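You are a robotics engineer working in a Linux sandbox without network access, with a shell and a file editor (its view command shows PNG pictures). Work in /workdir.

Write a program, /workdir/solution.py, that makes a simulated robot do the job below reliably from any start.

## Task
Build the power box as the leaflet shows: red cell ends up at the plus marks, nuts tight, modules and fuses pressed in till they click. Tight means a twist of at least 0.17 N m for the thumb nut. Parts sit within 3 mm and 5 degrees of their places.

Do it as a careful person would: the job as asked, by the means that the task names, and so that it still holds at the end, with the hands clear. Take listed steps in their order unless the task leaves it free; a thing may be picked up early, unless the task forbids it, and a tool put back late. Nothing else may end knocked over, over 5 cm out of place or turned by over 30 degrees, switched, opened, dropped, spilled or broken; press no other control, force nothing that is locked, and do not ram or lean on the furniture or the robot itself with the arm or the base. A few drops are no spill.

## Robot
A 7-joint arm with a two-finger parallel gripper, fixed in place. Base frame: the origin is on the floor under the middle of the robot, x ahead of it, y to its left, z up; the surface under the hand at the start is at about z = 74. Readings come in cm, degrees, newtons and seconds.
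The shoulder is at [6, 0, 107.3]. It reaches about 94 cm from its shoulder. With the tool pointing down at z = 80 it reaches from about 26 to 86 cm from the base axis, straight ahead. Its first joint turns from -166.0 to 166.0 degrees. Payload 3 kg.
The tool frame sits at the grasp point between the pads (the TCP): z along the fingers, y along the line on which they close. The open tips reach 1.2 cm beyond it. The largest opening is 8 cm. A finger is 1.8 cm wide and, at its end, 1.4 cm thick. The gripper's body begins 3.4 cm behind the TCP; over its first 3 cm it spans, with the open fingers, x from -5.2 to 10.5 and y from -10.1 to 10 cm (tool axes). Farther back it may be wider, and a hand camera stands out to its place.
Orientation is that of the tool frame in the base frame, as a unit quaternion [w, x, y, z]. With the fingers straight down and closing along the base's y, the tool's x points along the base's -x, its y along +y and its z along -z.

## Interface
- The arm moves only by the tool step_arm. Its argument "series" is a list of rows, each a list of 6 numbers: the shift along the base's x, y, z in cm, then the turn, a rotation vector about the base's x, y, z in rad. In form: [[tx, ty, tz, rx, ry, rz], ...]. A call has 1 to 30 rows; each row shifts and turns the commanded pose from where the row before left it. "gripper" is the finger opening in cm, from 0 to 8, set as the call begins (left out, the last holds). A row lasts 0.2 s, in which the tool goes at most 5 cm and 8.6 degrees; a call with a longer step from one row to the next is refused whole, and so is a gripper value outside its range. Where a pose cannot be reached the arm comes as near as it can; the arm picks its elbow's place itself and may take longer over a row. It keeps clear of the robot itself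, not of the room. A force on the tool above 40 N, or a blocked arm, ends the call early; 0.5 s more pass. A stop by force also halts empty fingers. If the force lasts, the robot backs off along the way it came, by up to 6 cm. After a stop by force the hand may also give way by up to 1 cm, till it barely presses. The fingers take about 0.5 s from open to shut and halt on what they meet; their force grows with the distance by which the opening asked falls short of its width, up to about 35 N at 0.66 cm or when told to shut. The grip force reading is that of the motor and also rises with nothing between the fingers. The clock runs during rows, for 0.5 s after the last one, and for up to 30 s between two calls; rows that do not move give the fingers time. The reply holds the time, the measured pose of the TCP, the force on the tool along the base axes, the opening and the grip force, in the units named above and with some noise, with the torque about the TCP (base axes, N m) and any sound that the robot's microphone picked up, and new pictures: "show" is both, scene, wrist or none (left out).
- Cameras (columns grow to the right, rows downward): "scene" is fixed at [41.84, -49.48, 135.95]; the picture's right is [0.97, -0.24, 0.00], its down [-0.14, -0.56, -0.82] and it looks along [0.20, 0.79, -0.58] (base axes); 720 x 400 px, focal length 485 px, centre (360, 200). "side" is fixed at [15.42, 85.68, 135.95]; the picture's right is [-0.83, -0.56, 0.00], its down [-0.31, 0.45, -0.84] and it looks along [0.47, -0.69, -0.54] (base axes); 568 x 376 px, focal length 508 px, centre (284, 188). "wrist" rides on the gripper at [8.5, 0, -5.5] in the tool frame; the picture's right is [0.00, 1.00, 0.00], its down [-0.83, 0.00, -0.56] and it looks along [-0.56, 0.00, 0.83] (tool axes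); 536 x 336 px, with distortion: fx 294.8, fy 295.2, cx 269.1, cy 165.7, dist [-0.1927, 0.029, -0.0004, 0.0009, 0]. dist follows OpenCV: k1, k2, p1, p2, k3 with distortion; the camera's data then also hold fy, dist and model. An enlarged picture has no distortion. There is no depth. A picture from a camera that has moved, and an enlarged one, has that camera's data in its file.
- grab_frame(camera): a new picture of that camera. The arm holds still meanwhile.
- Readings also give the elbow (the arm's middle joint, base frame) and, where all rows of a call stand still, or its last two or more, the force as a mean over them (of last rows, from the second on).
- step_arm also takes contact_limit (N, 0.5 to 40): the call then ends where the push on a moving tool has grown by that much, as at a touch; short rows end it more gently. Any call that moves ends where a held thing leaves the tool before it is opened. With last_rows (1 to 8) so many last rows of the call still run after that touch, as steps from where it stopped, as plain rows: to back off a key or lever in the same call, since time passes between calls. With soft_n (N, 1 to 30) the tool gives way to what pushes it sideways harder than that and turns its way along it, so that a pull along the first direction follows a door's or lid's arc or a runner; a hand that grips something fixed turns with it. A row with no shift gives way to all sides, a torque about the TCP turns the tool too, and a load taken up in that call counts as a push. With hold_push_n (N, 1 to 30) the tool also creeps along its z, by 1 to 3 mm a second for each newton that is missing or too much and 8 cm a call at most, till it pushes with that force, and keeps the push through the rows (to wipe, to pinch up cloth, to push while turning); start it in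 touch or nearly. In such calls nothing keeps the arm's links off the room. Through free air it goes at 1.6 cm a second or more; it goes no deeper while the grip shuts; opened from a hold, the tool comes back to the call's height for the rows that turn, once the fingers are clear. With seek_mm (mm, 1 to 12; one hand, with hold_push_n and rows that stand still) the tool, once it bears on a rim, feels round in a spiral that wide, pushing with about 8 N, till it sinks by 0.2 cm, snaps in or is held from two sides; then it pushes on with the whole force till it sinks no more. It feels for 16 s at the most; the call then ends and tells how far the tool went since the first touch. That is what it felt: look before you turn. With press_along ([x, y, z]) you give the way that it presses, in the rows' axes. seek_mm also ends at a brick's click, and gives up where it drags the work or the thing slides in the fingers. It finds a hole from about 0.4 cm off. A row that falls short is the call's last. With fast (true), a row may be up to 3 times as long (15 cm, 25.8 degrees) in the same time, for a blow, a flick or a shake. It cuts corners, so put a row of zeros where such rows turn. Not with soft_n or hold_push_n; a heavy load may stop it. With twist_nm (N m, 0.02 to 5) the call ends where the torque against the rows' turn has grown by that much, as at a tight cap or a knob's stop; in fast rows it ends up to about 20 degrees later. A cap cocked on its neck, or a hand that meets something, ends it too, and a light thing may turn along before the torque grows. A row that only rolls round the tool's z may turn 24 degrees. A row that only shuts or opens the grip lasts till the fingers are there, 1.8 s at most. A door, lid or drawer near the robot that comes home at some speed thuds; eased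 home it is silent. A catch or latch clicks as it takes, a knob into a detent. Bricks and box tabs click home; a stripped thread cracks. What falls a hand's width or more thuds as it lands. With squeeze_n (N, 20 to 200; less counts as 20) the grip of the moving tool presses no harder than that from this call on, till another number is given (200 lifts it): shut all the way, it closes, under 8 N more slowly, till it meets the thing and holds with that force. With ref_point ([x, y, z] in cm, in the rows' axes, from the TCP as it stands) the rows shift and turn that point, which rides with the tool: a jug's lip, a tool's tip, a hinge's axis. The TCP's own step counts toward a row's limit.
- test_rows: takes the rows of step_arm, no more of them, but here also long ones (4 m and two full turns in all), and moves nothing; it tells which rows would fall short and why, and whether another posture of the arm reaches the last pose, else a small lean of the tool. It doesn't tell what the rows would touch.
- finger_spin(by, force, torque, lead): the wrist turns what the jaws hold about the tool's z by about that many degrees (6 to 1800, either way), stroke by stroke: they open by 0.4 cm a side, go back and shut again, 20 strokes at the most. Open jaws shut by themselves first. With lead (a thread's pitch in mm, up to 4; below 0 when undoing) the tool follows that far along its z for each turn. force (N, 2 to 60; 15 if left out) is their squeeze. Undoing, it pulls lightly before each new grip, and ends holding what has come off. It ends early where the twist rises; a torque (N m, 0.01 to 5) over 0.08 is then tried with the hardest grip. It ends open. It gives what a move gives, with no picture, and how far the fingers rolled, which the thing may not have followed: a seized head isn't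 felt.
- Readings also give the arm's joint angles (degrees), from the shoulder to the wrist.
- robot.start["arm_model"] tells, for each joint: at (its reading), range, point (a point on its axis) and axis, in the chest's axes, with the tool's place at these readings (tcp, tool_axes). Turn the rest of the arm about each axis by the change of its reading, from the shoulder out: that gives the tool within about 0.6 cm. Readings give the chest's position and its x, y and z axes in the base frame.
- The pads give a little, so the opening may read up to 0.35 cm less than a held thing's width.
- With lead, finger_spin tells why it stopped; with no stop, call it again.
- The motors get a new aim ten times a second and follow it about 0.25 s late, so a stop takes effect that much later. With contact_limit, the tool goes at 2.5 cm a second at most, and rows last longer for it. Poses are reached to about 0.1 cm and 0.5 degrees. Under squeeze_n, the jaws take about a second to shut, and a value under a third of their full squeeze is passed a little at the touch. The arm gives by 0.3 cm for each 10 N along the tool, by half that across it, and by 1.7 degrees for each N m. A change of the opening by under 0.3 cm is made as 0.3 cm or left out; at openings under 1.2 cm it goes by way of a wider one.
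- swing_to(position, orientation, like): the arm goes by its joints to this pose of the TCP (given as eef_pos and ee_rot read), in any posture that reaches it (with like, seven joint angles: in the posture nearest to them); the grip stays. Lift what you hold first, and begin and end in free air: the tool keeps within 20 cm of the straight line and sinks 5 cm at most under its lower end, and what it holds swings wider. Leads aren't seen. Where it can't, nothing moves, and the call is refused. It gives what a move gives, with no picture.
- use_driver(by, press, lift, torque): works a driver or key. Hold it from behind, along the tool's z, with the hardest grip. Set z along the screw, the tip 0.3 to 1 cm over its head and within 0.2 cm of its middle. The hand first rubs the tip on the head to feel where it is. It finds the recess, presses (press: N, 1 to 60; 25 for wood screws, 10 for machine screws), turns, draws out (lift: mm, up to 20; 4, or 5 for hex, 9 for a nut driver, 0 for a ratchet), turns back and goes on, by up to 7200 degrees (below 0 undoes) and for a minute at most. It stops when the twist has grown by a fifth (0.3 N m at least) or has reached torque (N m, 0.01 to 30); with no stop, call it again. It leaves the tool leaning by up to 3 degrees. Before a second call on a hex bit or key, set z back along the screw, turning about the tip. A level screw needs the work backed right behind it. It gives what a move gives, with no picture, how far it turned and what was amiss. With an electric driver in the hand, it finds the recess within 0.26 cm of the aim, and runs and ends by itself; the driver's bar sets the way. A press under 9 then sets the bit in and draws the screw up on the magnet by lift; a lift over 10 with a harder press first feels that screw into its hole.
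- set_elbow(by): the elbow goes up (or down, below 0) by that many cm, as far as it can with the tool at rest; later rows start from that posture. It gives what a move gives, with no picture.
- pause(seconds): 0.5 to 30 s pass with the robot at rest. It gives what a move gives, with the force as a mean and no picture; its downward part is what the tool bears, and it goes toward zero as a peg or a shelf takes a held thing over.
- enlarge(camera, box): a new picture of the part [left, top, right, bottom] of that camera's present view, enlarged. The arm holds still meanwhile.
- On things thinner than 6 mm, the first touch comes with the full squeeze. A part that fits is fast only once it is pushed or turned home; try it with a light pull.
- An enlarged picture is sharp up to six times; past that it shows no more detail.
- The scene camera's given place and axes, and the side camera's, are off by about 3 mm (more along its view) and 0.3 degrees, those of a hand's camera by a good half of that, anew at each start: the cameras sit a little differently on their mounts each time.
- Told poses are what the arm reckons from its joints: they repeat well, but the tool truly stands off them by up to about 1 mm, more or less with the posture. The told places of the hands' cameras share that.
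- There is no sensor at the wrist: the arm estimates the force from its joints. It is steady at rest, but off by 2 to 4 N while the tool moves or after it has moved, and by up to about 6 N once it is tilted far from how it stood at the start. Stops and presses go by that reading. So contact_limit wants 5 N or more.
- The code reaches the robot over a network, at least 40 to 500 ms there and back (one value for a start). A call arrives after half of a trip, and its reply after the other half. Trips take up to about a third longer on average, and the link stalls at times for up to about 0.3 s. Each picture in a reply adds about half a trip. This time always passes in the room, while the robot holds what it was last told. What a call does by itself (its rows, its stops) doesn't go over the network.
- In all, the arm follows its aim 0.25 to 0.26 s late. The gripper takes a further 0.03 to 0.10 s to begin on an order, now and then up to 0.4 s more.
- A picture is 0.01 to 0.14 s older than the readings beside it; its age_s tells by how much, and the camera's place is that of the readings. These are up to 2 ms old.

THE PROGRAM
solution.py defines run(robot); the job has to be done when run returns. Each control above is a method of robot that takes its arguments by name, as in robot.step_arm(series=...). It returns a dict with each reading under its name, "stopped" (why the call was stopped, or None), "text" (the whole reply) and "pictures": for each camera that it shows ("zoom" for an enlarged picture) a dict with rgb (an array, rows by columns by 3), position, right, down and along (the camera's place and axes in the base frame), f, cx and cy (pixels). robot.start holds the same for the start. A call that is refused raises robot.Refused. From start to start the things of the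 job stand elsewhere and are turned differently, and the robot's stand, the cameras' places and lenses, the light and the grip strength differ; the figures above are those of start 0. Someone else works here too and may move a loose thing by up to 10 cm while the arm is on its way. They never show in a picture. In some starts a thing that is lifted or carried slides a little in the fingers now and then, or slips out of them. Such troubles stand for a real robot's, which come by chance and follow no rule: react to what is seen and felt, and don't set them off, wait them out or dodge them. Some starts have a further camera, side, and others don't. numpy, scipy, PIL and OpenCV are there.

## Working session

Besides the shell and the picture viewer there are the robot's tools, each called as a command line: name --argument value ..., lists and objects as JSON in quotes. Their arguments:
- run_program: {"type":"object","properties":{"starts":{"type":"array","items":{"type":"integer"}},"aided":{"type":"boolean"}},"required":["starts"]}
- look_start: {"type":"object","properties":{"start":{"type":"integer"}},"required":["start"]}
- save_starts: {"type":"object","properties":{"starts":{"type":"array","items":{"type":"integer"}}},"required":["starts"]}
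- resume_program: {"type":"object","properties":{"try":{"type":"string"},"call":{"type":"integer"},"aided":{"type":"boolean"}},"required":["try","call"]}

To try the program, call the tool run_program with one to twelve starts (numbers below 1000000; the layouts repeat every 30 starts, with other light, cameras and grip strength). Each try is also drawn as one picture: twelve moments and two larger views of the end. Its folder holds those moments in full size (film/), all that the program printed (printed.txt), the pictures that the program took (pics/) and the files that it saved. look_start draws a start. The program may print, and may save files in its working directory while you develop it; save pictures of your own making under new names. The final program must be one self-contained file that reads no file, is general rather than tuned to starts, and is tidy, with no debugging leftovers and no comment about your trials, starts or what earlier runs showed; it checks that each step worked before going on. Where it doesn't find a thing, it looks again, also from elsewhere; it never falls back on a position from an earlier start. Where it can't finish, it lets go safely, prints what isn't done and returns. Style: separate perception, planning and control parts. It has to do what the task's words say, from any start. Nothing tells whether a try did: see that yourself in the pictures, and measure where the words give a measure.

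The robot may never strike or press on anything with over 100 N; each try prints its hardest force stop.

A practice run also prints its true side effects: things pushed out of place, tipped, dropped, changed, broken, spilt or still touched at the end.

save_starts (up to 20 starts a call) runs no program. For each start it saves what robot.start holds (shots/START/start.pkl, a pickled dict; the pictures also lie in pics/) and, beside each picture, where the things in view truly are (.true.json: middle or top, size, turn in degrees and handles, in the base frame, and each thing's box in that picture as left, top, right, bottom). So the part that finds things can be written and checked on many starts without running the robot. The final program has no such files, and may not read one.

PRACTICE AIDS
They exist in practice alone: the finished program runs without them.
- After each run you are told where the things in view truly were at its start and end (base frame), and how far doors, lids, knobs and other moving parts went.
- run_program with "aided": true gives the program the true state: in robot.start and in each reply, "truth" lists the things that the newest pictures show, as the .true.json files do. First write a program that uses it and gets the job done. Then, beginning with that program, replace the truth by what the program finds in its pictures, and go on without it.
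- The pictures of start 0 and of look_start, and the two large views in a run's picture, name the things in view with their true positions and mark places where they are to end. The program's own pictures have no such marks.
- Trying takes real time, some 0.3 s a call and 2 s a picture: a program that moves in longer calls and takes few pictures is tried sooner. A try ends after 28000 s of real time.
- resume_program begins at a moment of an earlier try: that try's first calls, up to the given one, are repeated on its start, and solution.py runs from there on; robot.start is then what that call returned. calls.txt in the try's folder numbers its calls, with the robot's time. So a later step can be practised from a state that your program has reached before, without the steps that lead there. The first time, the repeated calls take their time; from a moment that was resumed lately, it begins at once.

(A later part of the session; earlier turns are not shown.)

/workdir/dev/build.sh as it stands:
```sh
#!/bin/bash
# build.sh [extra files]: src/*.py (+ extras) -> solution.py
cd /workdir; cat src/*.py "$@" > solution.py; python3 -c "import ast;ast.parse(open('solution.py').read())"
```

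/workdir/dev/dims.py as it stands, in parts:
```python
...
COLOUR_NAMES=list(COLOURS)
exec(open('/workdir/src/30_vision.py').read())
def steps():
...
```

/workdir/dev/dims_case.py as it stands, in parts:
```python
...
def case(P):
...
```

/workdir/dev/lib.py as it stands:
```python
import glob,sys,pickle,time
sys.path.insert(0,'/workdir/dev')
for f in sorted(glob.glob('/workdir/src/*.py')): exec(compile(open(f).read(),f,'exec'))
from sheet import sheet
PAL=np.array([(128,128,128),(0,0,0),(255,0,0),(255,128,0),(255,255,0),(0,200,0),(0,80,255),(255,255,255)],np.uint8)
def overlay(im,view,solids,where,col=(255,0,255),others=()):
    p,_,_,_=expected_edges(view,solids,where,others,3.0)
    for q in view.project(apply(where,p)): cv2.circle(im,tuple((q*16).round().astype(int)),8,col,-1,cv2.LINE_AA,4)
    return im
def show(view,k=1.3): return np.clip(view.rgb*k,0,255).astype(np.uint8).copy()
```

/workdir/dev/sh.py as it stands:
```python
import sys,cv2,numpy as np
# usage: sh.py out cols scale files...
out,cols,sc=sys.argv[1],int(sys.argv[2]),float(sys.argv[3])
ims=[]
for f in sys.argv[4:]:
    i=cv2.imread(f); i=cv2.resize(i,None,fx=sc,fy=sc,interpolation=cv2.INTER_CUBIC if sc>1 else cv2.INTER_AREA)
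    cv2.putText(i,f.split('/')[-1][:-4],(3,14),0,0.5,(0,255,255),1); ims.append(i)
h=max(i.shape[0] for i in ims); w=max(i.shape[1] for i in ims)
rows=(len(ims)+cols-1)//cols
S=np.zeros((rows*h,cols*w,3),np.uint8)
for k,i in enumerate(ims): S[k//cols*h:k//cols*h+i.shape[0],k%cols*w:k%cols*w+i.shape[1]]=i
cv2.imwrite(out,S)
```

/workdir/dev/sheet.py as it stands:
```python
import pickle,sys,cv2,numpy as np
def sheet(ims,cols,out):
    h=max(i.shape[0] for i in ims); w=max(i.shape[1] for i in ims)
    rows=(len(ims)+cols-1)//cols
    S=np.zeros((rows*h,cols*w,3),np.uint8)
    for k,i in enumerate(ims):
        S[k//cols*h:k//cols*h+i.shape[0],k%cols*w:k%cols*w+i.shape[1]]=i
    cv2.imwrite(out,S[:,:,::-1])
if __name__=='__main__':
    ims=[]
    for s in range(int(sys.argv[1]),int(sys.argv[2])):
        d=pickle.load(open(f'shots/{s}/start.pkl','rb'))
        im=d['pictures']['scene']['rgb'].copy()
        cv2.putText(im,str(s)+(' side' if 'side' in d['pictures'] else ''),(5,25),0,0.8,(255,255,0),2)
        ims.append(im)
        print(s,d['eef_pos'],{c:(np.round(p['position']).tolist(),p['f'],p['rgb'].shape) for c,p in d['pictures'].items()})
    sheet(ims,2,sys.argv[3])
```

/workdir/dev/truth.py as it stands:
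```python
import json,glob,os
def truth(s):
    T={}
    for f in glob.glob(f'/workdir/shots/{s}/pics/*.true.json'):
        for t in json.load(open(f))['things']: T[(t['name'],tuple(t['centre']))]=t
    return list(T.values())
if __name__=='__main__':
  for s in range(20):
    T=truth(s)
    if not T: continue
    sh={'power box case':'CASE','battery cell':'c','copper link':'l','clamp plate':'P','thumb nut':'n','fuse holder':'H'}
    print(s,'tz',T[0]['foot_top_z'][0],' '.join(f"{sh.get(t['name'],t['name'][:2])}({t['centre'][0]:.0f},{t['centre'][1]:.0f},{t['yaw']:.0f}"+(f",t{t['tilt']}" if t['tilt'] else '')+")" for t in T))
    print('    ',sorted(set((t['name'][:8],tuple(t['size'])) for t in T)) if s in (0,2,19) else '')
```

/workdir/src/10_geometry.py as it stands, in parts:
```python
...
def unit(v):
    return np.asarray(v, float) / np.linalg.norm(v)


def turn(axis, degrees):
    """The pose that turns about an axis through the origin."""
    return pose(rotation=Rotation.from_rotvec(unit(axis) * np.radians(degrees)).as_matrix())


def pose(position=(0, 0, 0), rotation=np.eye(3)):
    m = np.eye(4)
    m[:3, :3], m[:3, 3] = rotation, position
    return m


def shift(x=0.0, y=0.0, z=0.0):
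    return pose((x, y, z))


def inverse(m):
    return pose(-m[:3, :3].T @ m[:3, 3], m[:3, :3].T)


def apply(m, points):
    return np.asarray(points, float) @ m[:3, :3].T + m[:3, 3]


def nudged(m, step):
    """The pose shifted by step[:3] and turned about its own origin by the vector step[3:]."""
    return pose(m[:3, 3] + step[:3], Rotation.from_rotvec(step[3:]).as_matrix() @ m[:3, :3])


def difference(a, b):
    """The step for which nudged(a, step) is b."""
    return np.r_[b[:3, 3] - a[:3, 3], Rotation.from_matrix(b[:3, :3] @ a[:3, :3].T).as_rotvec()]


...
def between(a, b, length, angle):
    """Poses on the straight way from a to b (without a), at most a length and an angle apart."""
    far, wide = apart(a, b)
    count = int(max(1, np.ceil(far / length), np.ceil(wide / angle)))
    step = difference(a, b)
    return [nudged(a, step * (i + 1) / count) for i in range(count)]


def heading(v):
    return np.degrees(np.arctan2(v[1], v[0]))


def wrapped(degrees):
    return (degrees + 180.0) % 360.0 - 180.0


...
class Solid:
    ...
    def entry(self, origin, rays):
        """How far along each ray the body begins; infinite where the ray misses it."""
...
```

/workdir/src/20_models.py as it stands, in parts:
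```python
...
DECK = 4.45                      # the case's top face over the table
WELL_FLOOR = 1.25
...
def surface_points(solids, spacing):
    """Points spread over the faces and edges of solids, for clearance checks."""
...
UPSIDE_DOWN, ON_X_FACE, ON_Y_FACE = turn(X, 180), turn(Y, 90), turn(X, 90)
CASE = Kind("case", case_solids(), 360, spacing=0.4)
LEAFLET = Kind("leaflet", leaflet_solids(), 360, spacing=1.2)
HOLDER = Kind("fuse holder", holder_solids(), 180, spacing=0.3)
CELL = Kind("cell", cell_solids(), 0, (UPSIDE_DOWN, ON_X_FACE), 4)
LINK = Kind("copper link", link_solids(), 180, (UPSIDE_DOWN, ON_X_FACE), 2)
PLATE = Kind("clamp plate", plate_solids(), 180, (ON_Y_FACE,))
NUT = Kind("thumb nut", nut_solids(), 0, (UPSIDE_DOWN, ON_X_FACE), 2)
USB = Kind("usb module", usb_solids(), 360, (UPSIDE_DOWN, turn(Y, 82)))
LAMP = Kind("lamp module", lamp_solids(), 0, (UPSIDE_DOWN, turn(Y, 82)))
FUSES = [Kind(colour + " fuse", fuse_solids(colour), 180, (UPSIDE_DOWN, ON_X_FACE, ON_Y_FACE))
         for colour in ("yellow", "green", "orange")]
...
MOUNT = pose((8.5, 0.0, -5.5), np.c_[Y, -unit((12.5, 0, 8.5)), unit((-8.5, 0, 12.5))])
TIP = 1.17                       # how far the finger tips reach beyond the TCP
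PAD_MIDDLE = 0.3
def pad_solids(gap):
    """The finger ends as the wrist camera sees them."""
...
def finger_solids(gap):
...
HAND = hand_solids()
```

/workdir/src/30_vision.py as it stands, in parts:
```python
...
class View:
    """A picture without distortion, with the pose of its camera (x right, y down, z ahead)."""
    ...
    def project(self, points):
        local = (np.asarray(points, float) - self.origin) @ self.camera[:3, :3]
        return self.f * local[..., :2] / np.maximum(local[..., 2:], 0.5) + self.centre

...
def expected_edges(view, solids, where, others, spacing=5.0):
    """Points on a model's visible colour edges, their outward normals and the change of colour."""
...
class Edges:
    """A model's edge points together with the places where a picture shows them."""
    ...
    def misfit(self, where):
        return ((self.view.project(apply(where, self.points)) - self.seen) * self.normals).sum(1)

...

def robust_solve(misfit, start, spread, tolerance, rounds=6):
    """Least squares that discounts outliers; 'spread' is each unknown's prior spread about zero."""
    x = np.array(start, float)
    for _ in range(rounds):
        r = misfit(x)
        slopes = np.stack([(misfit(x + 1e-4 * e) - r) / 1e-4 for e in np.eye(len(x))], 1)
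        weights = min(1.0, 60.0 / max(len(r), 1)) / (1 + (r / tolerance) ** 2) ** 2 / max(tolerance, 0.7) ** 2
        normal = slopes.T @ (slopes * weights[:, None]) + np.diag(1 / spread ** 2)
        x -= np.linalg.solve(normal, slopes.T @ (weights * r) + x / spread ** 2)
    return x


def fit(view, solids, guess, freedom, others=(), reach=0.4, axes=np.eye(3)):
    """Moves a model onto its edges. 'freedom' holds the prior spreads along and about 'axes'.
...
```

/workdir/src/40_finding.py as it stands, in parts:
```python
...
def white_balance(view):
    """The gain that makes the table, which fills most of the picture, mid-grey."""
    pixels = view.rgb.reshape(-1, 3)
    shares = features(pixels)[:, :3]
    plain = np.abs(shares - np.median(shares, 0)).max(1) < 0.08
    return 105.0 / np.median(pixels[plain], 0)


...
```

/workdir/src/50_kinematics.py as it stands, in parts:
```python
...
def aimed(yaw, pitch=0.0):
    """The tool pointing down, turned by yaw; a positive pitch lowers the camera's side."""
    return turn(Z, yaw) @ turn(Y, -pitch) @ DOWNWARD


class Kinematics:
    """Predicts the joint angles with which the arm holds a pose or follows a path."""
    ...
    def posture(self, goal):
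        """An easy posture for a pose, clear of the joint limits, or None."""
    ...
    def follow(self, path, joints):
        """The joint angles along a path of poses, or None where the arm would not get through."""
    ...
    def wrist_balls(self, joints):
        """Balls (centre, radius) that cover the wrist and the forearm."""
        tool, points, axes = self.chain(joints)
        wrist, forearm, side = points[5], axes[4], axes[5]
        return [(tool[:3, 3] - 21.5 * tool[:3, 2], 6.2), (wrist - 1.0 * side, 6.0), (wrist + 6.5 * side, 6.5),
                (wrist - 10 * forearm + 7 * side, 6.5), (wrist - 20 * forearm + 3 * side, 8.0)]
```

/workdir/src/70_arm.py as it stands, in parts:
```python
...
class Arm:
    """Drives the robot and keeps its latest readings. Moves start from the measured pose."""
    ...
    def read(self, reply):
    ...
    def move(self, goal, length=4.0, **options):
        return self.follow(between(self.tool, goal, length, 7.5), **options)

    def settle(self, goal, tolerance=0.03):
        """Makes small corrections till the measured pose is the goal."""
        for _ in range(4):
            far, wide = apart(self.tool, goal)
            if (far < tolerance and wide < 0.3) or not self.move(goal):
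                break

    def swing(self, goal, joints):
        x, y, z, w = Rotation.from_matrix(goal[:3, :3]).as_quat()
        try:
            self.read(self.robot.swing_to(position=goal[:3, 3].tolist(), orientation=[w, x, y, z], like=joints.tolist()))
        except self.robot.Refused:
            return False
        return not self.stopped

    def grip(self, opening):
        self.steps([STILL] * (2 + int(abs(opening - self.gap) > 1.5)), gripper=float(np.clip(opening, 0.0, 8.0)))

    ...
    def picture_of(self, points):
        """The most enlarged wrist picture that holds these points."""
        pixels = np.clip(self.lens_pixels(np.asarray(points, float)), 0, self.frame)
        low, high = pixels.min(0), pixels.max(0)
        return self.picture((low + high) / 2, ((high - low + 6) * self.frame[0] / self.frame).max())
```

View /workdir/view/a.png

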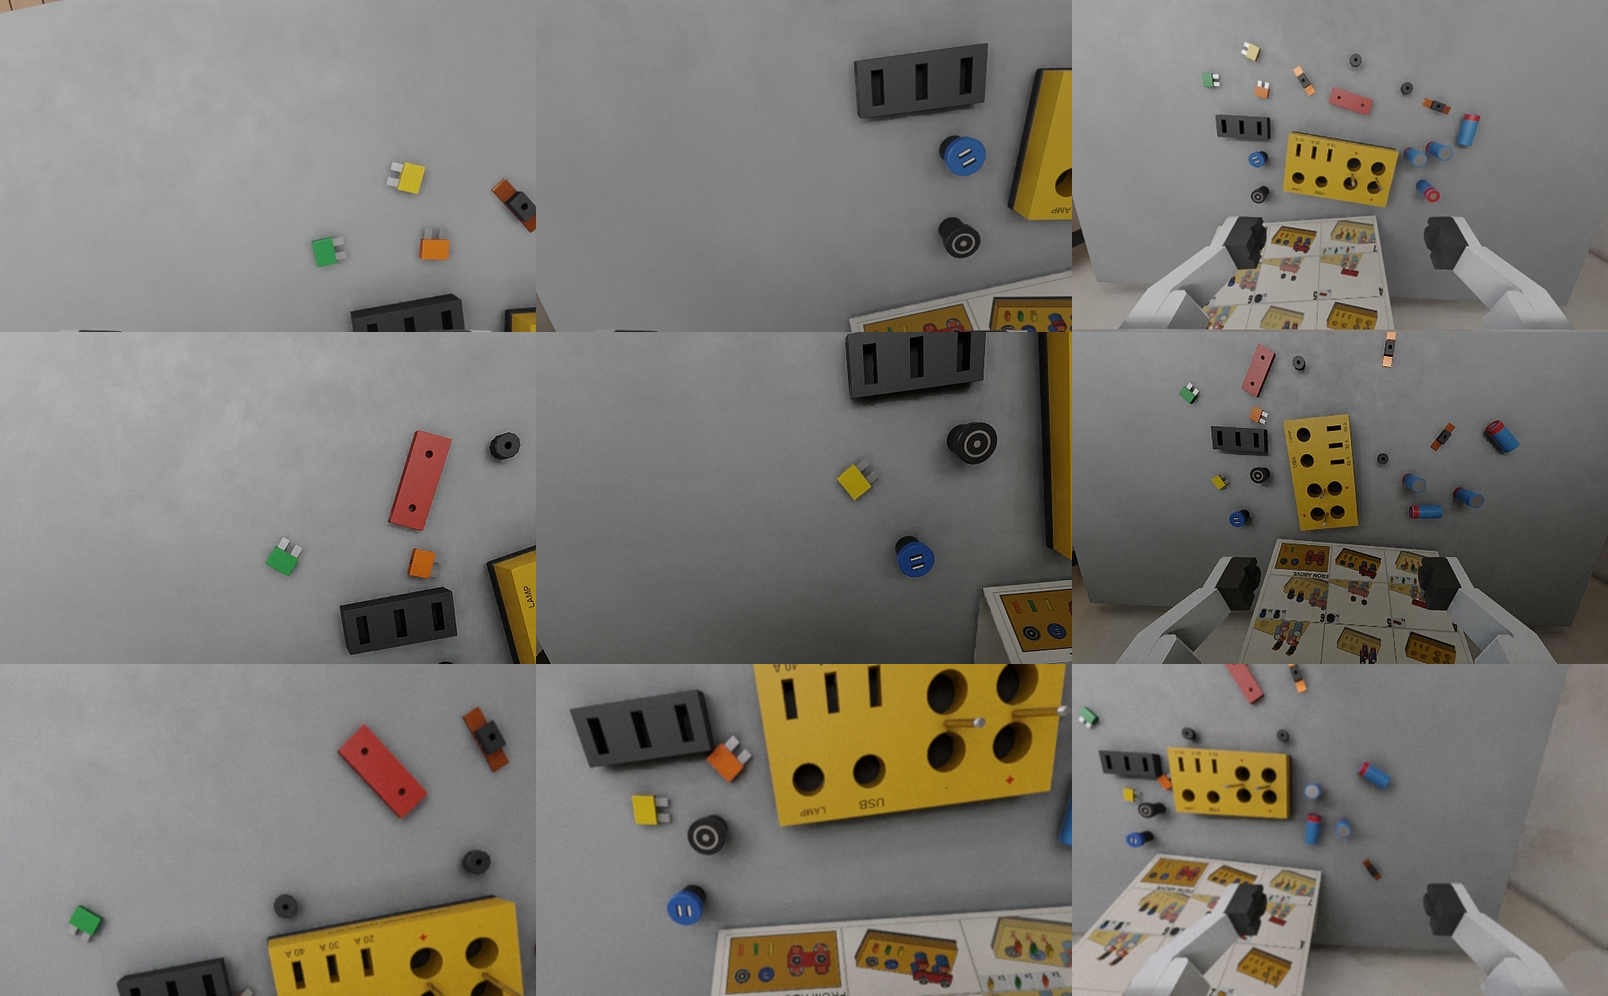

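```bash
cd /workdir
cat > src/55_room.py <<'E'
# ======================================================================================
# Planning: free space
# ======================================================================================

HAND_POINTS = surface_points(HAND, 0.7)
HAND_POINTS = HAND_POINTS[HAND_POINTS[:, 2] > -16.0]
FINGER_POINTS = surface_points(finger_solids(0.0)[2:], 0.22)
BALL_POINTS = np.array([unit(v) for v in itertools.product((-2, -1, 0, 1, 2), (-2, -1, 0, 1, 2), (-2, -1, 0)) if any(v)])


def finger_points(gap):
    one = FINGER_POINTS + (0.0, gap / 2, 0.0)
    return np.vstack([one, one * (1, -1, 1)])


class Room:
    """Maps of how high things stand on the table, each widened by one of the margins."""

    STEP, LOW, HIGH = 0.125, np.array([15.0, -85.0]), np.array([125.0, 95.0])
    MARGINS = (0.125, 0.25, 0.5, 1.0, 1.75)

    def __init__(self, parts, table):
        self.table = table
        self.shape = ((self.HIGH - self.LOW) / self.STEP).astype(int)
        height = np.zeros(self.shape, np.float32)
        for part in parts:
            for solid in part.kind.body:
                self.add(height, solid, part.pose)
        self.maps, done = [], 0
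        for margin in self.MARGINS:
            for done in range(done + 1, round(margin / self.STEP) + 1):
                height = cv2.dilate(height, cv2.getStructuringElement(cv2.MORPH_RECT if done % 2 else cv2.MORPH_CROSS, (3, 3)))
            self.maps.append(height + np.float32(margin))

    def cells(self, points):
        return np.clip(((points[:, :2] - self.LOW) / self.STEP + 0.5).astype(int), 0, self.shape - 1)

    def add(self, height, solid, where):
        cells = self.cells(apply(where, solid.vertices))
        window = tuple(slice(a, b + 1) for a, b in zip(cells.min(0), cells.max(0)))
        grid = np.mgrid[window].reshape(2, -1).T * self.STEP + self.LOW
        sky = np.r_[grid.mean(0), 1e4]
        rays = np.c_[grid - sky[:2], np.full(len(grid), -sky[2])]
        top = sky[2] * (1 - solid.entry(apply(inverse(where), sky), rays @ where[:3, :3]))
        height[window] = np.maximum(height[window], top.reshape(height[window].shape))

    def margin(self, points):
        """The widest margin that the points keep from every thing."""
        cells = self.cells(points)
        flat = cells[:, 0] * self.shape[1] + cells[:, 1]
        for margin, heights in zip(self.MARGINS[::-1], self.maps[::-1]):
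            if (heights.ravel()[flat] < points[:, 2]).all():
                return margin
        return 0.0

    def clearance(self, tool, gap):
        """The fingers' margin from things; the rest of the hand has to keep twice as much."""
        fingers, hand = apply(tool, finger_points(gap)), apply(tool, HAND_POINTS)
        if fingers[:, 2].min() < self.table + 0.05 or hand[:, 2].min() < self.table + 0.4:
            return 0.0
        wide = self.margin(hand)
        return min(self.margin(fingers), wide if wide > 1.5 else wide / 2) if wide > 0.3 else 0.0

    def takes_wrist(self, balls):
        points = np.vstack([centre + radius * BALL_POINTS for centre, radius in balls])
        return points[:, 2].min() > self.table + 1.0 and self.margin(points) >= 1.0

    def open_ground(self, spots):
        """How far each spot lies from the nearest thing."""
        free = cv2.distanceTransform((self.maps[0] < self.table).astype(np.uint8), cv2.DIST_L2, 5)
        return free[tuple(self.cells(spots).T)] * self.STEP


E
cat > src/60_transfers.py <<'E'
# ======================================================================================
# Planning: grasps and transfers
# ======================================================================================

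AROUND = [turn(Z, a)[:3, 0] for a in range(0, 180, 15)]

# For each kind: the axes on which the fingers may close, its width there, and the heights on
# its own z at which the middle of the pads may lie.
GRIPS = {
    CELL: [(AROUND, 3.2, (0.7, 1.2, 3.5, 5.8, 6.3))],
    LINK: [([X], 1.8, (0.9,)), ([Y], 2.8, (1.25,))],
    PLATE: [([Y], 3.6, (0.5,)), ([Z], 1.0, (0.5,))],
    NUT: [(AROUND, 2.45, (1.15,))],
    USB: [(AROUND, 3.6, (3.5,))],
    LAMP: [(AROUND, 3.6, (3.5,))],
    **{fuse: [([X], 0.9, (3.0,)), ([Y], 2.9, (3.05,))] for fuse in FUSES},
}
UPRIGHT_ONLY, SLIGHT_TILTS, ALL_TILTS = (0,), (0, -12, 12, -24, 24), (0, -12, 12, -24, 24, 30, -36, -42, -48)
FINGER_ROOM = 0.15               # between the lowest corner of a finger and the table


class Grasp:
    """A pose of the tool round a part, with the part's width and the opening to come in with."""

    def __init__(self, tool, hold, width, opening, cost):
        self.tool, self.hold, self.width, self.opening, self.cost = tool, hold, width, opening, cost


class Transfer:
    """A grasp, the pose that the part is to get, and the posture and path for the way there."""

    def __init__(self, grasp, target, joints, path):
        self.grasp, self.target, self.joints, self.path = grasp, target, joints, path


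def pitch_of(tool):
    return np.degrees(np.arctan2(-tool[2, 0], -tool[2, 2]))


def yaw_of(tool):
    return heading(tool[:3, 1]) - 90.0


def raised(where, height):
    return shift(z=height) @ where


def tightness(clearance):
    return 1.0 / clearance


def grasps(kind, where, room, tilts):
    """The grasps of a part at a pose that keep clear of the table and of other things."""
    found = []
    for axes, width, heights in GRIPS[kind]:
        level = [axis for axis in (where[:3, :3] @ a for a in axes) if abs(axis[2]) < 0.135]
        for axis, side, pitch, height in itertools.product(level, (-90, 90), tilts, heights):
            tool = pose(apply(where, height * Z), aimed(heading(axis) + side, pitch)[:3, :3]) @ shift(z=-PAD_MIDDLE)
            tool = raised(tool, max(0.0, room.table + FINGER_ROOM - apply(tool, FINGER_POINTS)[:, 2].min()))
            hold = inverse(where) @ tool
            if apply(inverse(hold), kind.corners)[:, 2].min() < -2.9:
                continue
            options = [(tightness(min(room.clearance(tool, width + slack), slack / 2) + 1e-6), -slack) for slack in (2.0, 1.2, 0.7)]
            cost, slack = min(options)
            if cost < 5.0:
                lever = np.linalg.norm((apply(where, kind.middle) - tool[:3, 3])[:2])
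                found.append(Grasp(tool, hold, width, width - slack, cost + 0.3 * lever))
    return found


class Planner:
    """Finds transfers that the arm can make without touching anything on the way."""

    def __init__(self, kinematics):
        self.kinematics = kinematics

    def roll(self, tool):
        """The last joint's angle, roughly, and the tool's yaw unwrapped to go with it."""
        bearing = heading(tool[:3, 3] - 21.0 * tool[:3, 2])
        middle = (self.kinematics.low[6] + self.kinematics.high[6]) / 2
        off = wrapped(bearing - yaw_of(tool) - middle)
        return off, bearing - middle - off

    def strain(self, tool):
        """A cost for poses near the end of the wrist's roll, and for leaning ones."""
        return max(0.0, abs(self.roll(tool)[0]) - 110.0) / 15.0 + (pitch_of(tool) / 35.0) ** 2

    def level_path(self, start, end, level):
        """Up from one pose to a level, across with the wrist turning, and down to another."""
        a, b = [np.r_[t[:2, 3], self.roll(t)[1], pitch_of(t)] for t in (start, end)]
        count = int(max(1, np.ceil(np.linalg.norm(b[:2] - a[:2]) / 3.0), np.ceil(np.linalg.norm(b[2:] - a[2:]) / 7.0)))
        across = [shift(x, y, level) @ aimed(yaw, pitch) for x, y, yaw, pitch in np.linspace(a, b, count + 1)]
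        return between(start, across[0], 2.0, 7.0), across[1:], between(across[-1], end, 3.0, 7.0)

    def carry(self, kind, hold, width, start, end, room):
        """The lowest path on which the hand and the part in it clear all things."""
        load = apply(inverse(hold), kind.points[::3])
        for level in max(start[2, 3] + 2.0, end[2, 3]) + np.arange(0.0, 16.0, 1.0):
            up, across, down = self.level_path(start, end, level)
            way = [p for a, b in zip([up[-1]] + across, across) for p in between(a, b, 1.6, 7.5)]
            if all(room.clearance(p, width) >= 0.5 and room.margin(apply(p, load)) >= 0.5
                   and apply(p, load)[:, 2].min() > room.table + 0.8 for p in way):
                return up + across + down
        return None

    def passes(self, path, joints, room):
        track = self.kinematics.follow(path, joints)
        return (track is not None and min(map(self.kinematics.margin, track)) > 6.0
                and all(room.takes_wrist(self.kinematics.wrist_balls(q)) for q in track[::3] + track[-1:]))

    def transfer(self, kind, options, targets, room, rise=1.0, most_tilt=65.0):
        """The cheapest feasible transfer by one of the grasps to one of the poses of the part.

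        The path ends with the part 'rise' above its target.
        """
        targets, known, ranked = np.array(targets), {}, []
        for grasp in options:
            places = targets @ grasp.hold
            fitting = (np.abs(places[:, 2, 1]) < 0.06) & (-places[:, 2, 2] > np.cos(np.radians(most_tilt)))
            for target, place in zip(targets[fitting], places[fitting]):
                key = tuple(np.r_[place[:3, 3] * 10, place[:3, :3].ravel() * 30, grasp.width * 10].round())
                if key not in known:
                    known[key] = room.clearance(place, grasp.width + 0.6)
                if known[key] > 0.0:
                    spin = abs(self.roll(place)[0] - self.roll(grasp.tool)[0])
                    cost = grasp.cost + 0.5 * tightness(known[key]) + self.strain(grasp.tool) + self.strain(place) + spin / 150.0
                    ranked.append((cost, len(ranked), grasp, target, place))
        postures, tried = {}, 0
        for _, _, grasp, target, place in sorted(ranked):
            for key, goal in ((grasp, grasp.tool), (place.round(1).tobytes(), place)):
                if key not in postures:
                    postures[key] = self.kinematics.posture(goal)
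                if postures[key] is None:
                    break
            else:
                hover = raised(place, rise)
                path = self.carry(kind, grasp.hold, grasp.width, grasp.tool, hover, room)
                if path and self.passes(path + between(hover, place, 3.0, 7.0), postures[grasp], room):
                    return Transfer(grasp, target, postures[grasp], path)
                tried += 1
                if tried == 25:
                    break
        return None


E
cat > dev/t_plan.py <<'E'
exec(open('/workdir/dev/lib.py').read())
from truth import truth
class Part:
    def __init__(s,k,p): s.kind,s.pose=k,p
KN={'power box case':CASE,'battery cell':CELL,'copper link':LINK,'clamp plate':PLATE,'thumb nut':NUT,'usb module':USB,'lamp module':LAMP,'fuse holder':HOLDER,**{f.name:f for f in FUSES}}
def parts_of(T):
    out=[]
    for t in T:
        k=KN[t['name']]
        r=k.rests[0] if t['tilt']<45 else k.rests[1] if t['tilt']>135 else k.rests[2]
        out.append(Part(k,shift(t['centre'][0],t['centre'][1],t['foot_top_z'][0])@turn(Z,t['yaw'])@r))
    out.append(Part(LEAFLET,shift(87,14,74)@turn(Z,-90)))
    return out
if __name__=='__main__':
  print(len(HAND_POINTS),len(FINGER_POINTS))
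  st=pickle.load(open('/workdir/shots/0/start.pkl','rb'))
  K=Kinematics(st['arm_model'],np.array(st['chest position'])); P=Planner(K)
  ps=parts_of(truth(0)); case=ps[0]
  for p in ps[1:]:
    if p.kind not in GRIPS: continue
    t=time.time(); room=Room([q for q in ps if q is not p],74.); t1=time.time()
    g=grasps(p.kind,p.pose,room,UPRIGHT_ONLY); t2=time.time(); g2=grasps(p.kind,p.pose,room,ALL_TILTS); t3=time.time()
    base={CELL:shift(-8.6,-2.3,WELL_FLOOR+7)@UPSIDE_DOWN,LINK:shift(-8.6,0,8.25),PLATE:shift(-5.8,0,9.55),NUT:shift(-8.6,0,11),USB:shift(3.7,3,2.1),LAMP:shift(9.1,3,2.1)}.get(p.kind,shift(2.8,-3.5,2.9))
    tg=[case.pose@base@turn(Z,a) for a in range(0,360,p.kind.period or 15)]
    tr=P.transfer(p.kind,g,tg,room); t4=time.time()
    if tr is None: tr=P.transfer(p.kind,g2,tg,room)
    print(p.kind.name,len(g),len(g2),np.round([t1-t,t2-t1,t3-t2,t4-t3,time.time()-t4],2), tr and (round(yaw_of(tr.grasp.tool)),round(pitch_of(tr.grasp.tool)),round(yaw_of(tr.path[-1])),round(pitch_of(tr.path[-1])),tr.grasp.opening,len(tr.path),max(q[2,3] for q in tr.path).round(1)))
E
python3 dev/t_plan.py
```

```text
2918 832
cell 48 402 [0.04 0.03 0.28 0.02 0.23] (-180, -12, -187, -12, 5.2, 16, np.float64(92.8))
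cell 1 1 [0.04 0.01 0.03 0.   0.  ] None
cell 5 31 [0.03 0.01 0.03 0.   0.07] None
cell 48 415 [0.03 0.03 0.28 0.02 0.24] (-181, -12, -187, -12, 5.2, 18, np.float64(92.8))
copper link 2 10 [0.03 0.   0.02 0.01 0.04] None
copper link 4 27 [0.03 0.   0.02 0.04 0.  ] (27, 0, -262, 0, 4.8, 19, np.float64(87.8))
clamp plate 2 11 [0.03 0.   0.01 0.03 0.  ] (15, 0, -262, 0, 5.6, 20, np.float64(87.9))
thumb nut 16 105 [0.03 0.01 0.12 0.04 0.  ] (-26, 0, -37, 0, 4.45, 14, np.float64(88.4))
thumb nut 8 59 [0.03 0.01 0.12 0.03 0.  ] (-188, 0, -187, 0, 4.45, 13, np.float64(88.4))
yellow fuse 4 8 [0.03 0.   0.02 0.02 0.  ] (77, 0, -262, 0, 4.9, 12, np.float64(83.2))
green fuse 2 12 [0.03 0.   0.01 0.   0.04] (-213, -36, -262, 54, 4.9, 22, np.float64(85.1))
orange fuse 2 7 [0.03 0.   0.01 0.   0.  ] None
usb module 24 142 [0.03 0.02 0.12 0.04 0.  ] (-36, 0, -217, 0, 5.6, 30, np.float64(82.9))
lamp module 16 77 [0.03 0.01 0.12 0.04 0.  ] (-22, 0, -22, 0, 5.6, 9, np.float64(82.9))
```

```bash
cd /workdir && cat dev/dims_pad.py | head -50; python3 -c "
import pickle,numpy as np
print(np.round(pickle.load(open('dev/mount0.pkl','rb')),4))
d=pickle.load(open('runs/009_start0/cal.pkl','rb'))
print([x[0] for x in d]); print(d[0][2]['text'] if 'text' in d[0][2] else d[0][2])
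d=pickle.load(open('runs/008_start0/cal.pkl','rb'))
print([x[0] for x in d])
"; grep -ih -m3 "sound" runs/*/printed.txt runs/*/calls.txt | head
```

```text
exec(open('/workdir/dev/dims.py').read())
from sheet import sheet
out2=pickle.load(open('/workdir/runs/009_start0/cal.pkl','rb'))
M=nudged(np.eye(4),pickle.load(open('/workdir/dev/mount0.pkl','rb')))
recs=[o for o in out+out2 if o[0]=='fingers']
# hand-picked corners in the closed picture and the others -> rays
for o in recs:
    v=View(o[1],GAIN,M); T=v.told@inverse(MOUNT); g=o[2]['finger_gap']
    print(g,v.f,v.centre)
ims=[cv2.resize(np.clip(View(recs[i][1],GAIN).rgb*1.9,0,255).astype(np.uint8),None,fx=1.5,fy=1.5,interpolation=cv2.INTER_CUBIC) for i in (1,2)]
sheet(ims,2,'/workdir/view/a.png')
def pads(P,g):
    s=[]
    for k in (-1,1):
        s.append(block((P['x0'],P['x1']),(k*g/2,k*(g/2+P['p'])),(P['z0'],P['z1']),'black'))
        s.append(block((P['x1']-.3,P['x1']),(k*(g/2+P['p']),k*(g/2+P['q'])),(P['z0'],P['z1']),'white'))
        s.append(block((P['x0'],P['x1']+.1),(k*(g/2+P['p']-.15),k*(g/2+3)),(P['z0']-2,P['z0']),'unknown'))
    return s
from scipy.optimize import least_squares
P=dict(x0=-.9,x1=.9,p=.9,q=1.38,z0=-.55,z1=1.0,y=0,rz=0,rx=0); keys=list(P)
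views=[View(o[1],GAIN,M) for o in recs]; gaps=[o[2]['finger_gap'] for o in recs]
place=lambda P,v: v.told@inverse(MOUNT)@shift(y=P['y'])@turn(Z,P['rz'])@turn(X,P['rx'])
for reach in (12,7,4,3):
    E=[Edges(v,pads(P,g),place(P,v),(),reach) for v,g in zip(views,gaps)]
    def mis(x):
        Q=dict(zip(keys,x)); rs=[]
        for e,g in zip(E,gaps):
            if g<1: continue
            s=pads(Q,g); off=np.cumsum([0]+[len(a.vertices) for a in s]); V=np.vstack([a.vertices for a in s])
            o=off[e.source[:,0].astype(int)]; t=e.source[:,3:]
            e.points=V[o+e.source[:,1].astype(int)]*(1-t)+V[o+e.source[:,2].astype(int)]*t
            rs.append(e.misfit(place(Q,e.view)))
        return np.r_[np.concatenate(rs),(Q['x0']+Q['x1'])*3,Q['rx']*20]
    r=least_squares(mis,[P[k] for k in keys],loss='cauchy',f_scale=max(.7,reach*.3)); P=dict(zip(keys,r.x))
print({k:round(float(v),3) for k,v in P.items()},np.median(np.abs(r.fun)))
sheet(ims+[cv2.resize(draw(views[i],pads(P,gaps[i]),place(P,views[i])),None,fx=1.5,fy=1.5) for i in (0,1)],2,'/workdir/view/a.png')
[ 0.0249  0.1188 -0.058   0.0005  0.0025 -0.0062]
['case', 'case', 'case', 'case', 'case', 'case', 'case', 'case', 'fingers', 'fingers', 'fingers', 'fingers', 'thumb nut', 'copper link', 'orange fuse', 'usb module', 'posts']
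{'eef_pos': [46.92, 15.66, 94.13], 'ee_rot': [0.215, -0.085, 0.973, 0.019], 'joint angles': [6.9, -10.3, 10.7, 162.4, -24.3, 3.3, 31.9], 'finger_gap': 8.0}
['case', 'case', 'case', 'case', 'case', 'case', 'case', 'case', 'case', 'case', 'case', 'fingers', 'fingers', 'fingers', 'battery cell', 'battery cell', 'battery cell', 'battery cell', 'battery cell', 'battery cell', 'copper link', 'copper link', 'copper link', 'clamp plate', 'clamp plate', 'clamp plate', 'thumb nut', 'thumb nut', 'thumb nut', 'yellow fuse', 'yellow fuse', 'yellow fuse', 'orange fuse', 'orange fuse', 'orange fuse', 'usb module', 'usb module', 'usb module', 'lamp module', 'lamp module', 'lamp module']
```

```bash
cd /workdir && cat > src/35_calibration.py <<'E'
def calibrate(pad_views, case_views, case):
    """How the camera truly sits on the hand, and the case's pose, from all the views together.

    'pad_views' are (view, finger gap) pairs; 'case_views' are (view, other bodies) pairs.
    """
    x = np.zeros(12)
    spread = np.r_[[0.2] * 3, np.radians([0.5] * 3), 1.0, 1.0, 0.5, 1e-4, 1e-4, 0.05]

    def place(v):
        for view, _ in pad_views + case_views:
            view.camera = view.told @ nudged(np.eye(4), v[:6])
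        return [view.told @ inverse(MOUNT) for view, _ in pad_views] + [nudged(case, v[6:])] * len(case_views)

    models = [(view, pad_solids(gap), ()) for view, gap in pad_views]
    models += [(view, CASE.solids, others) for view, others in case_views]
    for reach in (14.0, 8.0, 5.0, 3.0, 3.0):
        edges = [Edges(view, solids, where, others, reach) for (view, solids, others), where in zip(models, place(x))]
        x = robust_solve(lambda v: np.concatenate([e.misfit(where) for e, where in zip(edges, place(v))]),
                         x, spread, max(0.45 * reach, 1.0), 4, 600.0)
    support = min(e.support(where, 2.0) for e, where in zip(edges, place(x)))
    return nudged(np.eye(4), x[:6]), nudged(case, x[6:]), support


E
python3 - <<'E'
import re
p='/workdir/src/30_vision.py'; s=open(p).read()
s=s.replace('''def robust_solve(misfit, start, spread, tolerance, rounds=6):
    """Least squares that discounts outliers; 'spread' is each unknown's prior spread about zero."""''','''def robust_solve(misfit, start, spread, tolerance, rounds, worth=60.0):
    """Least squares that discounts outliers.

    'spread' is each unknown's prior spread about zero; the misfits count as 'worth' independent ones at most.
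    """''').replace("min(1.0, 60.0 / max","min(1.0, worth / max")
open(p,'w').write(s)
E
cat > /tmp/a.py <<'E'
exec(open('/workdir/dev/lib.py').read())
o8=pickle.load(open('/workdir/runs/008_start0/cal.pkl','rb')); o9=pickle.load(open('/workdir/runs/009_start0/cal.pkl','rb'))
g=white_balance(View([o for o in o8 if o[0]=='thumb nut'][0][1])); print(g)
case=shift(65.7,19,74)@turn(Z,-82)
P=[(View(o[1],g),o[2]['finger_gap']) for o in o8+o9 if o[0]=='fingers']; print([(p[1],p[0].f) for p in P])
C=[(View(o[1],g),()) for o in o8+o9 if o[0]=='case']
for o in o8+o9:
    if o[0]=='case': print(np.round(o[2]['eef_pos']),round(yaw_of(View(o[1]).told@inverse(MOUNT))),round(pitch_of(View(o[1]).told@inverse(MOUNT))),round(o[1]['f']),end=' | ')
print()
def go(p,c):
    t=time.time(); m,w,s=calibrate(p,c,case); d=difference(np.eye(4),m)
    print(d[:3].round(3),np.degrees(d[3:]).round(2),w[:3,3].round(3),round(heading(w[:3,0]),2),round(s,2),round(time.time()-t,1))
P=[p for p in P if p[1]>1]
go(P,C); go([],C); go(P,C[:4]); go(P,C[4:8]); go(P,C[11:15]); go(P[:1],C[11:15]); go(P[:2],C[15:]); go(P[:2],C[:1]);go(P[:2],C[:2])
E
python3 /tmp/a.py
```

```text
[1.1797752 1.2352941 1.418919 ]
[(8.0, 341.5), (3.04, 688.2), (0.0, 1091.5), (8.0, 341.5), (4.99, 514.1), (2.99, 688.2), (0.0, 1091.5)]
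[66. 19. 96.] -105 0 324 | [66. 19. 96.] -45 0 324 | [66. 19. 96.] 15 0 324 | [66. 19. 96.] 75 0 324 | [66. 19. 96.] -225 0 324 | [66. 25. 90.] -260 0 475 | [66. 13. 90.] -260 0 475 | [66. 25. 90.] 10 0 475 | [66. 13. 90.] 10 0 475 | [66. 25. 90.] -80 0 475 | [66. 13. 90.] -80 0 475 | [47. 16. 94.] 10 25 427 | [67. 19. 95.] 10 -25 427 | [68. 20. 97.] 10 -37 427 | [63. 12. 97.] -80 -38 427 | [ 58.  36. 100.] -80 28 427 | [56. 22. 98.] -30 7 427 | [ 64.   1. 100.] -260 28 427 | [60. 26. 98.] -260 -37 427 | 
[ 0.063  0.126 -0.049] [ 0.05  0.04 -0.37] [65.674 19.09  73.954] -81.8 0.7 0.9
[ 0.057  0.169 -0.046] [ 0.14  0.06 -0.39] [65.674 19.089 73.964] -81.78 0.72 0.8
[ 0.078  0.112 -0.057] [ 0.   -0.   -0.29] [65.684 19.118 73.95 ] -81.98 0.83 0.3
[ 0.032  0.115 -0.051] [-0.    0.2  -0.42] [65.64  19.078 73.952] -81.74 0.82 0.3
[ 0.093  0.118 -0.062] [ 0.04 -0.09 -0.29] [65.671 19.092 73.981] -81.92 0.67 0.3
[ 0.072  0.125 -0.068] [ 0.05 -0.05 -0.35] [65.672 19.093 73.985] -81.85 0.68 0.2
[ 0.078  0.111 -0.071] [ 0.04  0.05 -0.16] [65.7   19.084 73.93 ] -81.96 0.83 0.2
[ 0.081  0.075 -0.062] [-0.18 -0.01 -0.29] [65.661 19.08  73.954] -81.95 0.82 0.1
[ 0.08   0.104 -0.077] [-0.   -0.01 -0.29] [65.679 19.137 73.95 ] -81.94 0.82 0.1
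```

```bash
cd /workdir && cat > dev/x_exp.py <<'E'
import pickle,time,os
class Part:
    def __init__(s,k,p): s.kind,s.pose,s.built=k,p,False
    @property
    def body(s): return (s.kind.solids,s.pose)
KN={'power box case':CASE,'battery cell':CELL,'copper link':LINK,'clamp plate':PLATE,'thumb nut':NUT,'usb module':USB,'lamp module':LAMP,'fuse holder':HOLDER,**{f.name:f for f in FUSES}}
def parts_of(T):
    out=[]
    for t in T:
        k=KN[t['name']]
        r=k.rests[0] if t['tilt']<45 else k.rests[1] if t['tilt']>135 else k.rests[2]
        out.append(Part(k,shift(t['centre'][0],t['centre'][1],74.0 if t['foot_top_z'][0]<74.2 else t['foot_top_z'][0])@turn(Z,t['yaw'])@r))
    out.append(Part(LEAFLET,shift(87,14,74)@turn(Z,-90)))
    return out
def f2(v): return np.round(v,2).tolist()
class Exp:
    n=0
    def __init__(s,robot):
        s.robot=robot
        s.fresh='arm_model' in robot.start and robot.start['time']<0.1
        if not s.fresh:
            st=pickle.load(open('/workdir/shots/0/start.pkl','rb')); st.update({k:v for k,v in robot.start.items() if k!='pictures'}); robot.start=st
        s.arm=Arm(robot); s.K=s.arm.kinematics; s.P=Planner(s.K); s.table=74.0
        s.parts=parts_of(TRUTH); s.case=s.parts[0]
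        s.arm.gain=np.array([1.18,1.235,1.419]); s.arm.mounting=nudged(np.eye(4),np.r_[0.05,0.12,-0.055,np.radians([0.04,0.08,-0.36])])
    def save(s,name):
        pickle.dump([(p.kind.name,p.pose) for p in s.parts],open(f'state_{name}.pkl','wb')); print('== saved',name,'t',s.arm.text.split()[1])
    def load(s,f):
        for p,(n,w) in zip(s.parts,pickle.load(open(f,'rb'))): p.pose=w
    def others(s,part): return [p.body for p in s.parts if p is not part]+[(pad_solids(s.arm.gap),s.arm.tool)]
    def snap(s,view,items,tag):
        im=np.clip(view.rgb*1.3,0,255).astype(np.uint8)
        for part in items:
            p,_,_,_=expected_edges(view,part.kind.solids,part.pose,s.others(part),6.0)
            for q in view.project(apply(part.pose,p)): cv2.circle(im,tuple((q*16).round().astype(int)),8,(255,0,255),-1,cv2.LINE_AA,4)
        s.n+=1; cv2.imwrite(f'v{s.n:02d}_{tag}.png',im[:,:,::-1])
    def room(s,part=None): return Room([p for p in s.parts if p is not part],s.table)
    def travel(s,goal,joints=None):
        a=s.arm; safe=s.table+20
        if joints is None: joints=s.K.posture(goal)
        if a.tool[2,3]<safe-.5: a.move(raised(a.tool,safe-a.tool[2,3]))
        above=raised(goal,max(0,safe-goal[2,3]))
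        q=s.K.follow(between(goal,above,3,7),joints)[-1]
        assert a.swing(above,q)
        a.move(goal)
    def refit(s,part,view,reach=0.4):
        old=part.pose
        part.pose,sup=fit(view,part.kind.solids,old,(0.5,0.5,0.04,0.05,0.05,6.0 if part.kind.period or abs(old[2,2])<.5 else .01),s.others(part),reach)
        d=difference(old,part.pose); print(' fit',part.kind.name,f2(d[:3]),round(np.degrees(d[5]),1),'sup',round(sup,2)); return sup
    def look(s,part):
        a=s.arm; c=apply(part.pose,part.kind.middle)
        goal=shift(c[0],c[1],c[2]+12)@aimed(heading(c)); s.travel(goal)
        v=a.picture_of(c+np.array([(x,y,0) for x in (-5,5) for y in (-5,5)]))
        if abs(part.pose[2,2])<.5:
            best=[]
            for k in range(4):
                m=shift(*c)@turn(Z,90*k)@shift(*-c)@part.pose
                best.append(fit(v,part.kind.solids,m,(0.5,0.5,0.04,0.05,0.05,6.0),s.others(part),0.4)[::-1])
            part.pose=max(best,key=lambda b:b[0])[1]; print(' dirs',f2([b[0] for b in best]))
        s.refit(part,v); s.snap(v,[part],'look')
    def pick(s,part,tr):
        a=s.arm; g=tr.grasp
        print(' pick',part.kind.name,'yaw',round(yaw_of(g.tool)),'pitch',round(pitch_of(g.tool)),'open',g.opening,'-> yaw',round(yaw_of(tr.path[-1])),round(pitch_of(tr.path[-1])))
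        a.grip(g.opening)
        hover=raised(g.tool@shift(z=-3.0),3.0); s.travel(hover,tr.joints)
        v=a.picture_of(apply(part.pose,part.kind.middle+1.4*(part.kind.corners-part.kind.middle)))
        s.refit(part,v); s.snap(v,[part],'pre')
        goal=part.pose@g.hold
        goal=pose(np.r_[goal[:2,3],g.tool[2,3]],aimed(yaw_of(goal),pitch_of(g.tool))[:3,:3])
        a.move(raised(goal,3.0)); a.move(goal,length=0.5,contact_limit=8); print(' at grasp',f2(difference(goal,a.tool)[:3]),f2(a.force),a.stopped)
        a.settle(goal); a.grip(0.0); print(' gap',a.gap,f2(a.force),f2(difference(goal,a.tool)[:3]))
        hold=inverse(part.pose)@a.tool
        a.follow(tr.path); print(' carried',f2(difference(tr.path[-1],a.tool)[:3]),a.gap,a.stopped,f2(a.force),a.heard)
        part.pose=a.tool@inverse(hold)
    def inhand(s,part,case=True):
        a=s.arm
        pts=apply(part.pose,part.kind.middle+1.1*(part.kind.corners-part.kind.middle)); low=pts[:,2].min()
        c=apply(part.pose,part.kind.middle)
        ring=np.array([(c[0]+x,c[1]+y,s.table+DECK) for x in (-4,4) for y in (-4,4)])
        v=a.picture_of(np.vstack([pts,ring]) if case else pts)
        old=part.pose; ax=a.tool[:3,:3]
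        part.pose,sup=fit(v,part.kind.solids,old,(0.25,0.03,0.1,0.3,4.0,0.5),s.others(part),0.3,ax)
        d=difference(old,part.pose); print(' inhand',f2(d[:3]@ax),f2(np.degrees(d[3:]@ax)),'sup',round(sup,2))
        if case: s.refit(s.case,v,0.3)
        s.snap(v,[part,s.case],'hand')
        return inverse(part.pose)@a.tool
    def rel(s,part): 
        m=inverse(s.case.pose)@part.pose; return f2(m[:3,3])
    def put(s,part,local,rise,limit=6):
        a=s.arm
        hold=s.inhand(part)
        goal=s.case.pose@local@hold
        a.settle(raised(goal,rise)); print(' hover err',f2(difference(raised(goal,rise),a.tool)[:3]),f2(a.force))
        a.move(goal,length=0.2,contact_limit=limit)
        part.pose=a.tool@inverse(hold)
        print(' down',f2(difference(goal,a.tool)[:3]),f2(a.force),a.stopped,'rel',s.rel(part),a.heard)
        return hold,goal
    def release(s,part,w,up=4.0):
        a=s.arm; a.grip(min(8,w+0.7)); a.move(raised(a.tool,up))
    def check(s,part,tag='after'):
        a=s.arm; v=a.picture_of(apply(part.pose,part.kind.middle+1.8*(part.kind.corners-part.kind.middle))); s.snap(v,[part],tag)
    def install(s,part,local,rise,tilts=UPRIGHT_ONLY):
        room=s.room(part)
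        locs=[local@turn(Z,x) for x in range(0,360,part.kind.period or 15)]
        tr=s.P.transfer(part.kind,grasps(part.kind,part.pose,room,tilts),[s.case.pose@l for l in locs],room,rise)
        loc=inverse(s.case.pose)@tr.target
        s.pick(part,tr)
        return s.put(part,loc,rise)+(tr,)
    def touch(s,top,limit=6,depth=1.0):
        a=s.arm; a.grip(0.0)
        goal=pose(top+(0,0,TIP),aimed(yaw_of(a.tool))[:3,:3]); a.move(raised(goal,3.0)); a.move(raised(goal,0.6))
        a.move(raised(goal,-depth),length=0.12,contact_limit=limit)
        print(' touch at',round(a.tool[2,3]-TIP-s.case.pose[2,3],2),f2(a.force),a.stopped,a.heard)
E
python3 -c "
import sys; sys.path.insert(0,'dev')
from truth import truth
print('TRUTH=',truth(0))" > dev/x_t0.py
cat > dev/x_1.py <<'E'
def run(robot):
    e=Exp(robot); a=e.arm
    cells=[p for p in e.parts if p.kind is CELL]
    for c,(x,y) in ((cells[0],(-8.6,-2.3)),(cells[3],(-3.0,2.3))):
        e.install(c,shift(x,y,WELL_FLOOR+7+0.9)@UPSIDE_DOWN,3.0)
        print(a.text)
        e.release(c,3.2); e.check(c)
        e.touch(apply(e.case.pose,(x,y,8.25+0.6)),depth=2); print(a.text)
        c.pose=e.case.pose@shift(x,y,WELL_FLOOR+7)@UPSIDE_DOWN
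        a.move(raised(a.tool,4)); e.check(c)
    e.save('a')
E
dev/build.sh dev/x_t0.py dev/x_exp.py dev/x_1.py
```

```text
(no output)
```

run_program --starts '[0]' --aided true

```text
start 0: the program crashed; ended at 33 s after 27 calls; force stops 0; side effects: none; picture: runs/011_start0/film.png
truly, at the start (base frame, cm): power box case middle [65.7, 19.0, 79.8], turned -82.0 degrees; battery cell middle [62.2, 41.0, 77.5], turned 30.0 degrees; battery cell middle [70.8, 37.7, 75.6], turned -121.0 degrees; battery cell middle [66.1, 51.3, 75.6], turned -97.0 degrees; battery cell middle [73.3, 44.7, 77.5], turned 29.0 degrees; copper link middle [69.1, 56.4, 74.6], turned 90.0 degrees; copper link middle [50.7, 42.0, 74.6], turned 27.0 degrees; clamp plate middle [50.3, 11.5, 74.5], turned 15.0 degrees; thumb nut middle [50.6, 33.8, 74.8], turned 94.0 degrees; thumb nut middle [51.4, 22.8, 74.8], turned -38.0 degrees; yellow fuse middle [56.0, -5.2, 76.1], turned -103.0 degrees; green fuse middle [72.7, -8.0, 74.4], turned 147.0 degrees; orange fuse middle [65.3, -2.1, 74.4], turned -91.0 degrees; usb module middle [80.7, -4.1, 76.0], turned 99.0 degrees; lamp module middle [81.9, 8.4, 76.0], turned -37.0 degrees; fuse holder middle [56.0, -5.2, 75.1], turned -103.0 degrees
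truly, at the end (base frame, cm): 
 pick cell yaw 60 pitch 0 open 5.2 -> yaw 53 0
 fit cell [-0.12, 0.03, -0.06] 0.0 sup 0.98
 at grasp [0.02, -0.07, 0.02] [0.4, -1.1, 0.9] None
 gap 3.13 [1.2, -0.8, -0.5] [0.05, 0.06, 0.07]
 carried [-0.07, -0.04, -0.03] 3.13 None [0.2, -2.0, -1.7] []
 inhand [-0.04, -0.04, -0.01] [0.07, 0.18, -0.02] sup 0.94
 fit case [-0.05, 0.02, -0.04] -0.1 sup 0.89
 hover err [0.03, 0.01, 0.01] [0.6, -1.5, -1.1]
 down [0.05, 0.02, -0.08] [0.5, -1.3, -0.9] None rel [-8.62, -2.25, 9.07] []
time: 24.1
eef_pos: [62.23, 27.29, 82.75]
ee_rot: [-0.005, -0.447, 0.895, 0.0]
ft_force: [0.5, -1.3, -0.9]
torque: [0.12, 0.05, 0.18]
finger_gap: 3.13
gripper_force: 34.8
joint angles: [27.3, 33.2, -1.5, 109.8, 1.3, 37.6, -28.1]
elbow: [27.61, 10.9, 129.19]
joints allow a turn about the tool's z of: [180.0, -210.0]
chest position: [-0.0, 0.0, 107.3]
chest axes: [[1.0, 0.0, 0.0], [0.0, 1.0, 0.0], [0.0, 0.0, 1.0]]
 touch at 8.49 [1.9, -2.7, 2.2] stopped in row 11: the force on the tool changed by as much as was asked; the commanded pose now lies on the row's line, as far along as the tool got []
time: 32.2
eef_pos: [62.23, 27.25, 83.62]
ee_rot: [0.002, -0.447, 0.895, 0.001]
ft_force: [1.9, -2.7, 2.2]
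torque: [0.23, 0.28, -0.01]
finger_gap: 0.0
gripper_force: 25.3
joint angles: [26.9, 31.9, -1.1, 110.6, 1.1, 37.4, -28.0]
elbow: [27.2, 10.57, 129.78]
joints allow a turn about the tool's z of: [180.0, -210.0]
chest position: [-0.0, 0.0, 107.3]
chest axes: [[1.0, 0.0, 0.0], [0.0, 1.0, 0.0], [0.0, 0.0, 1.0]]
stopped in row 11: the force on the tool changed by as much as was asked; the commanded pose now lies on the row's line, as far along as the tool got
Traceback (most recent call last):
  File "solution.py", line 1075, in run
    e.install(c,shift(x,y,WELL_FLOOR+7+0.9)@UPSIDE_DOWN,3.0)
    ~~~~~~~~~^^^^^^^^^^^^^^^^^^^^^^^^^^^^^^^^^^^^^^^^^^^^^^^
  File "solution.py", line 1063, in install
    loc=inverse(s.case.pose)@tr.target
                             ^^^^^^^^^
AttributeError: 'NoneType' object has no attribute 'target'
```

```bash
cd /workdir && python3 dev/sh.py view/a.png 2 1.3 runs/011_start0/v*.png; cat runs/011_start0/calls.txt | cut -c1-170
```

```text
1 1.6 s step_arm
2 4.3 s swing_to
3 5.3 s step_arm
4 5.4 s enlarge
5 6.3 s step_arm
6 8.3 s step_arm
7 9.1 s step_arm
8 9.9 s step_arm
9 10.7 s step_arm
10 11.6 s step_arm
11 13.0 s step_arm
12 16.7 s step_arm
13 16.8 s enlarge
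14 17.8 s step_arm
15 18.6 s step_arm
16 19.4 s step_arm
17 20.2 s step_arm
18 24.1 s step_arm
19 25.3 s step_arm
20 26.1 s step_arm
21 26.2 s enlarge
22 27.7 s step_arm
23 28.5 s step_arm
24 29.4 s step_arm
25 32.2 s step_arm
26 33.0 s step_arm
27 33.1 s enlarge
```

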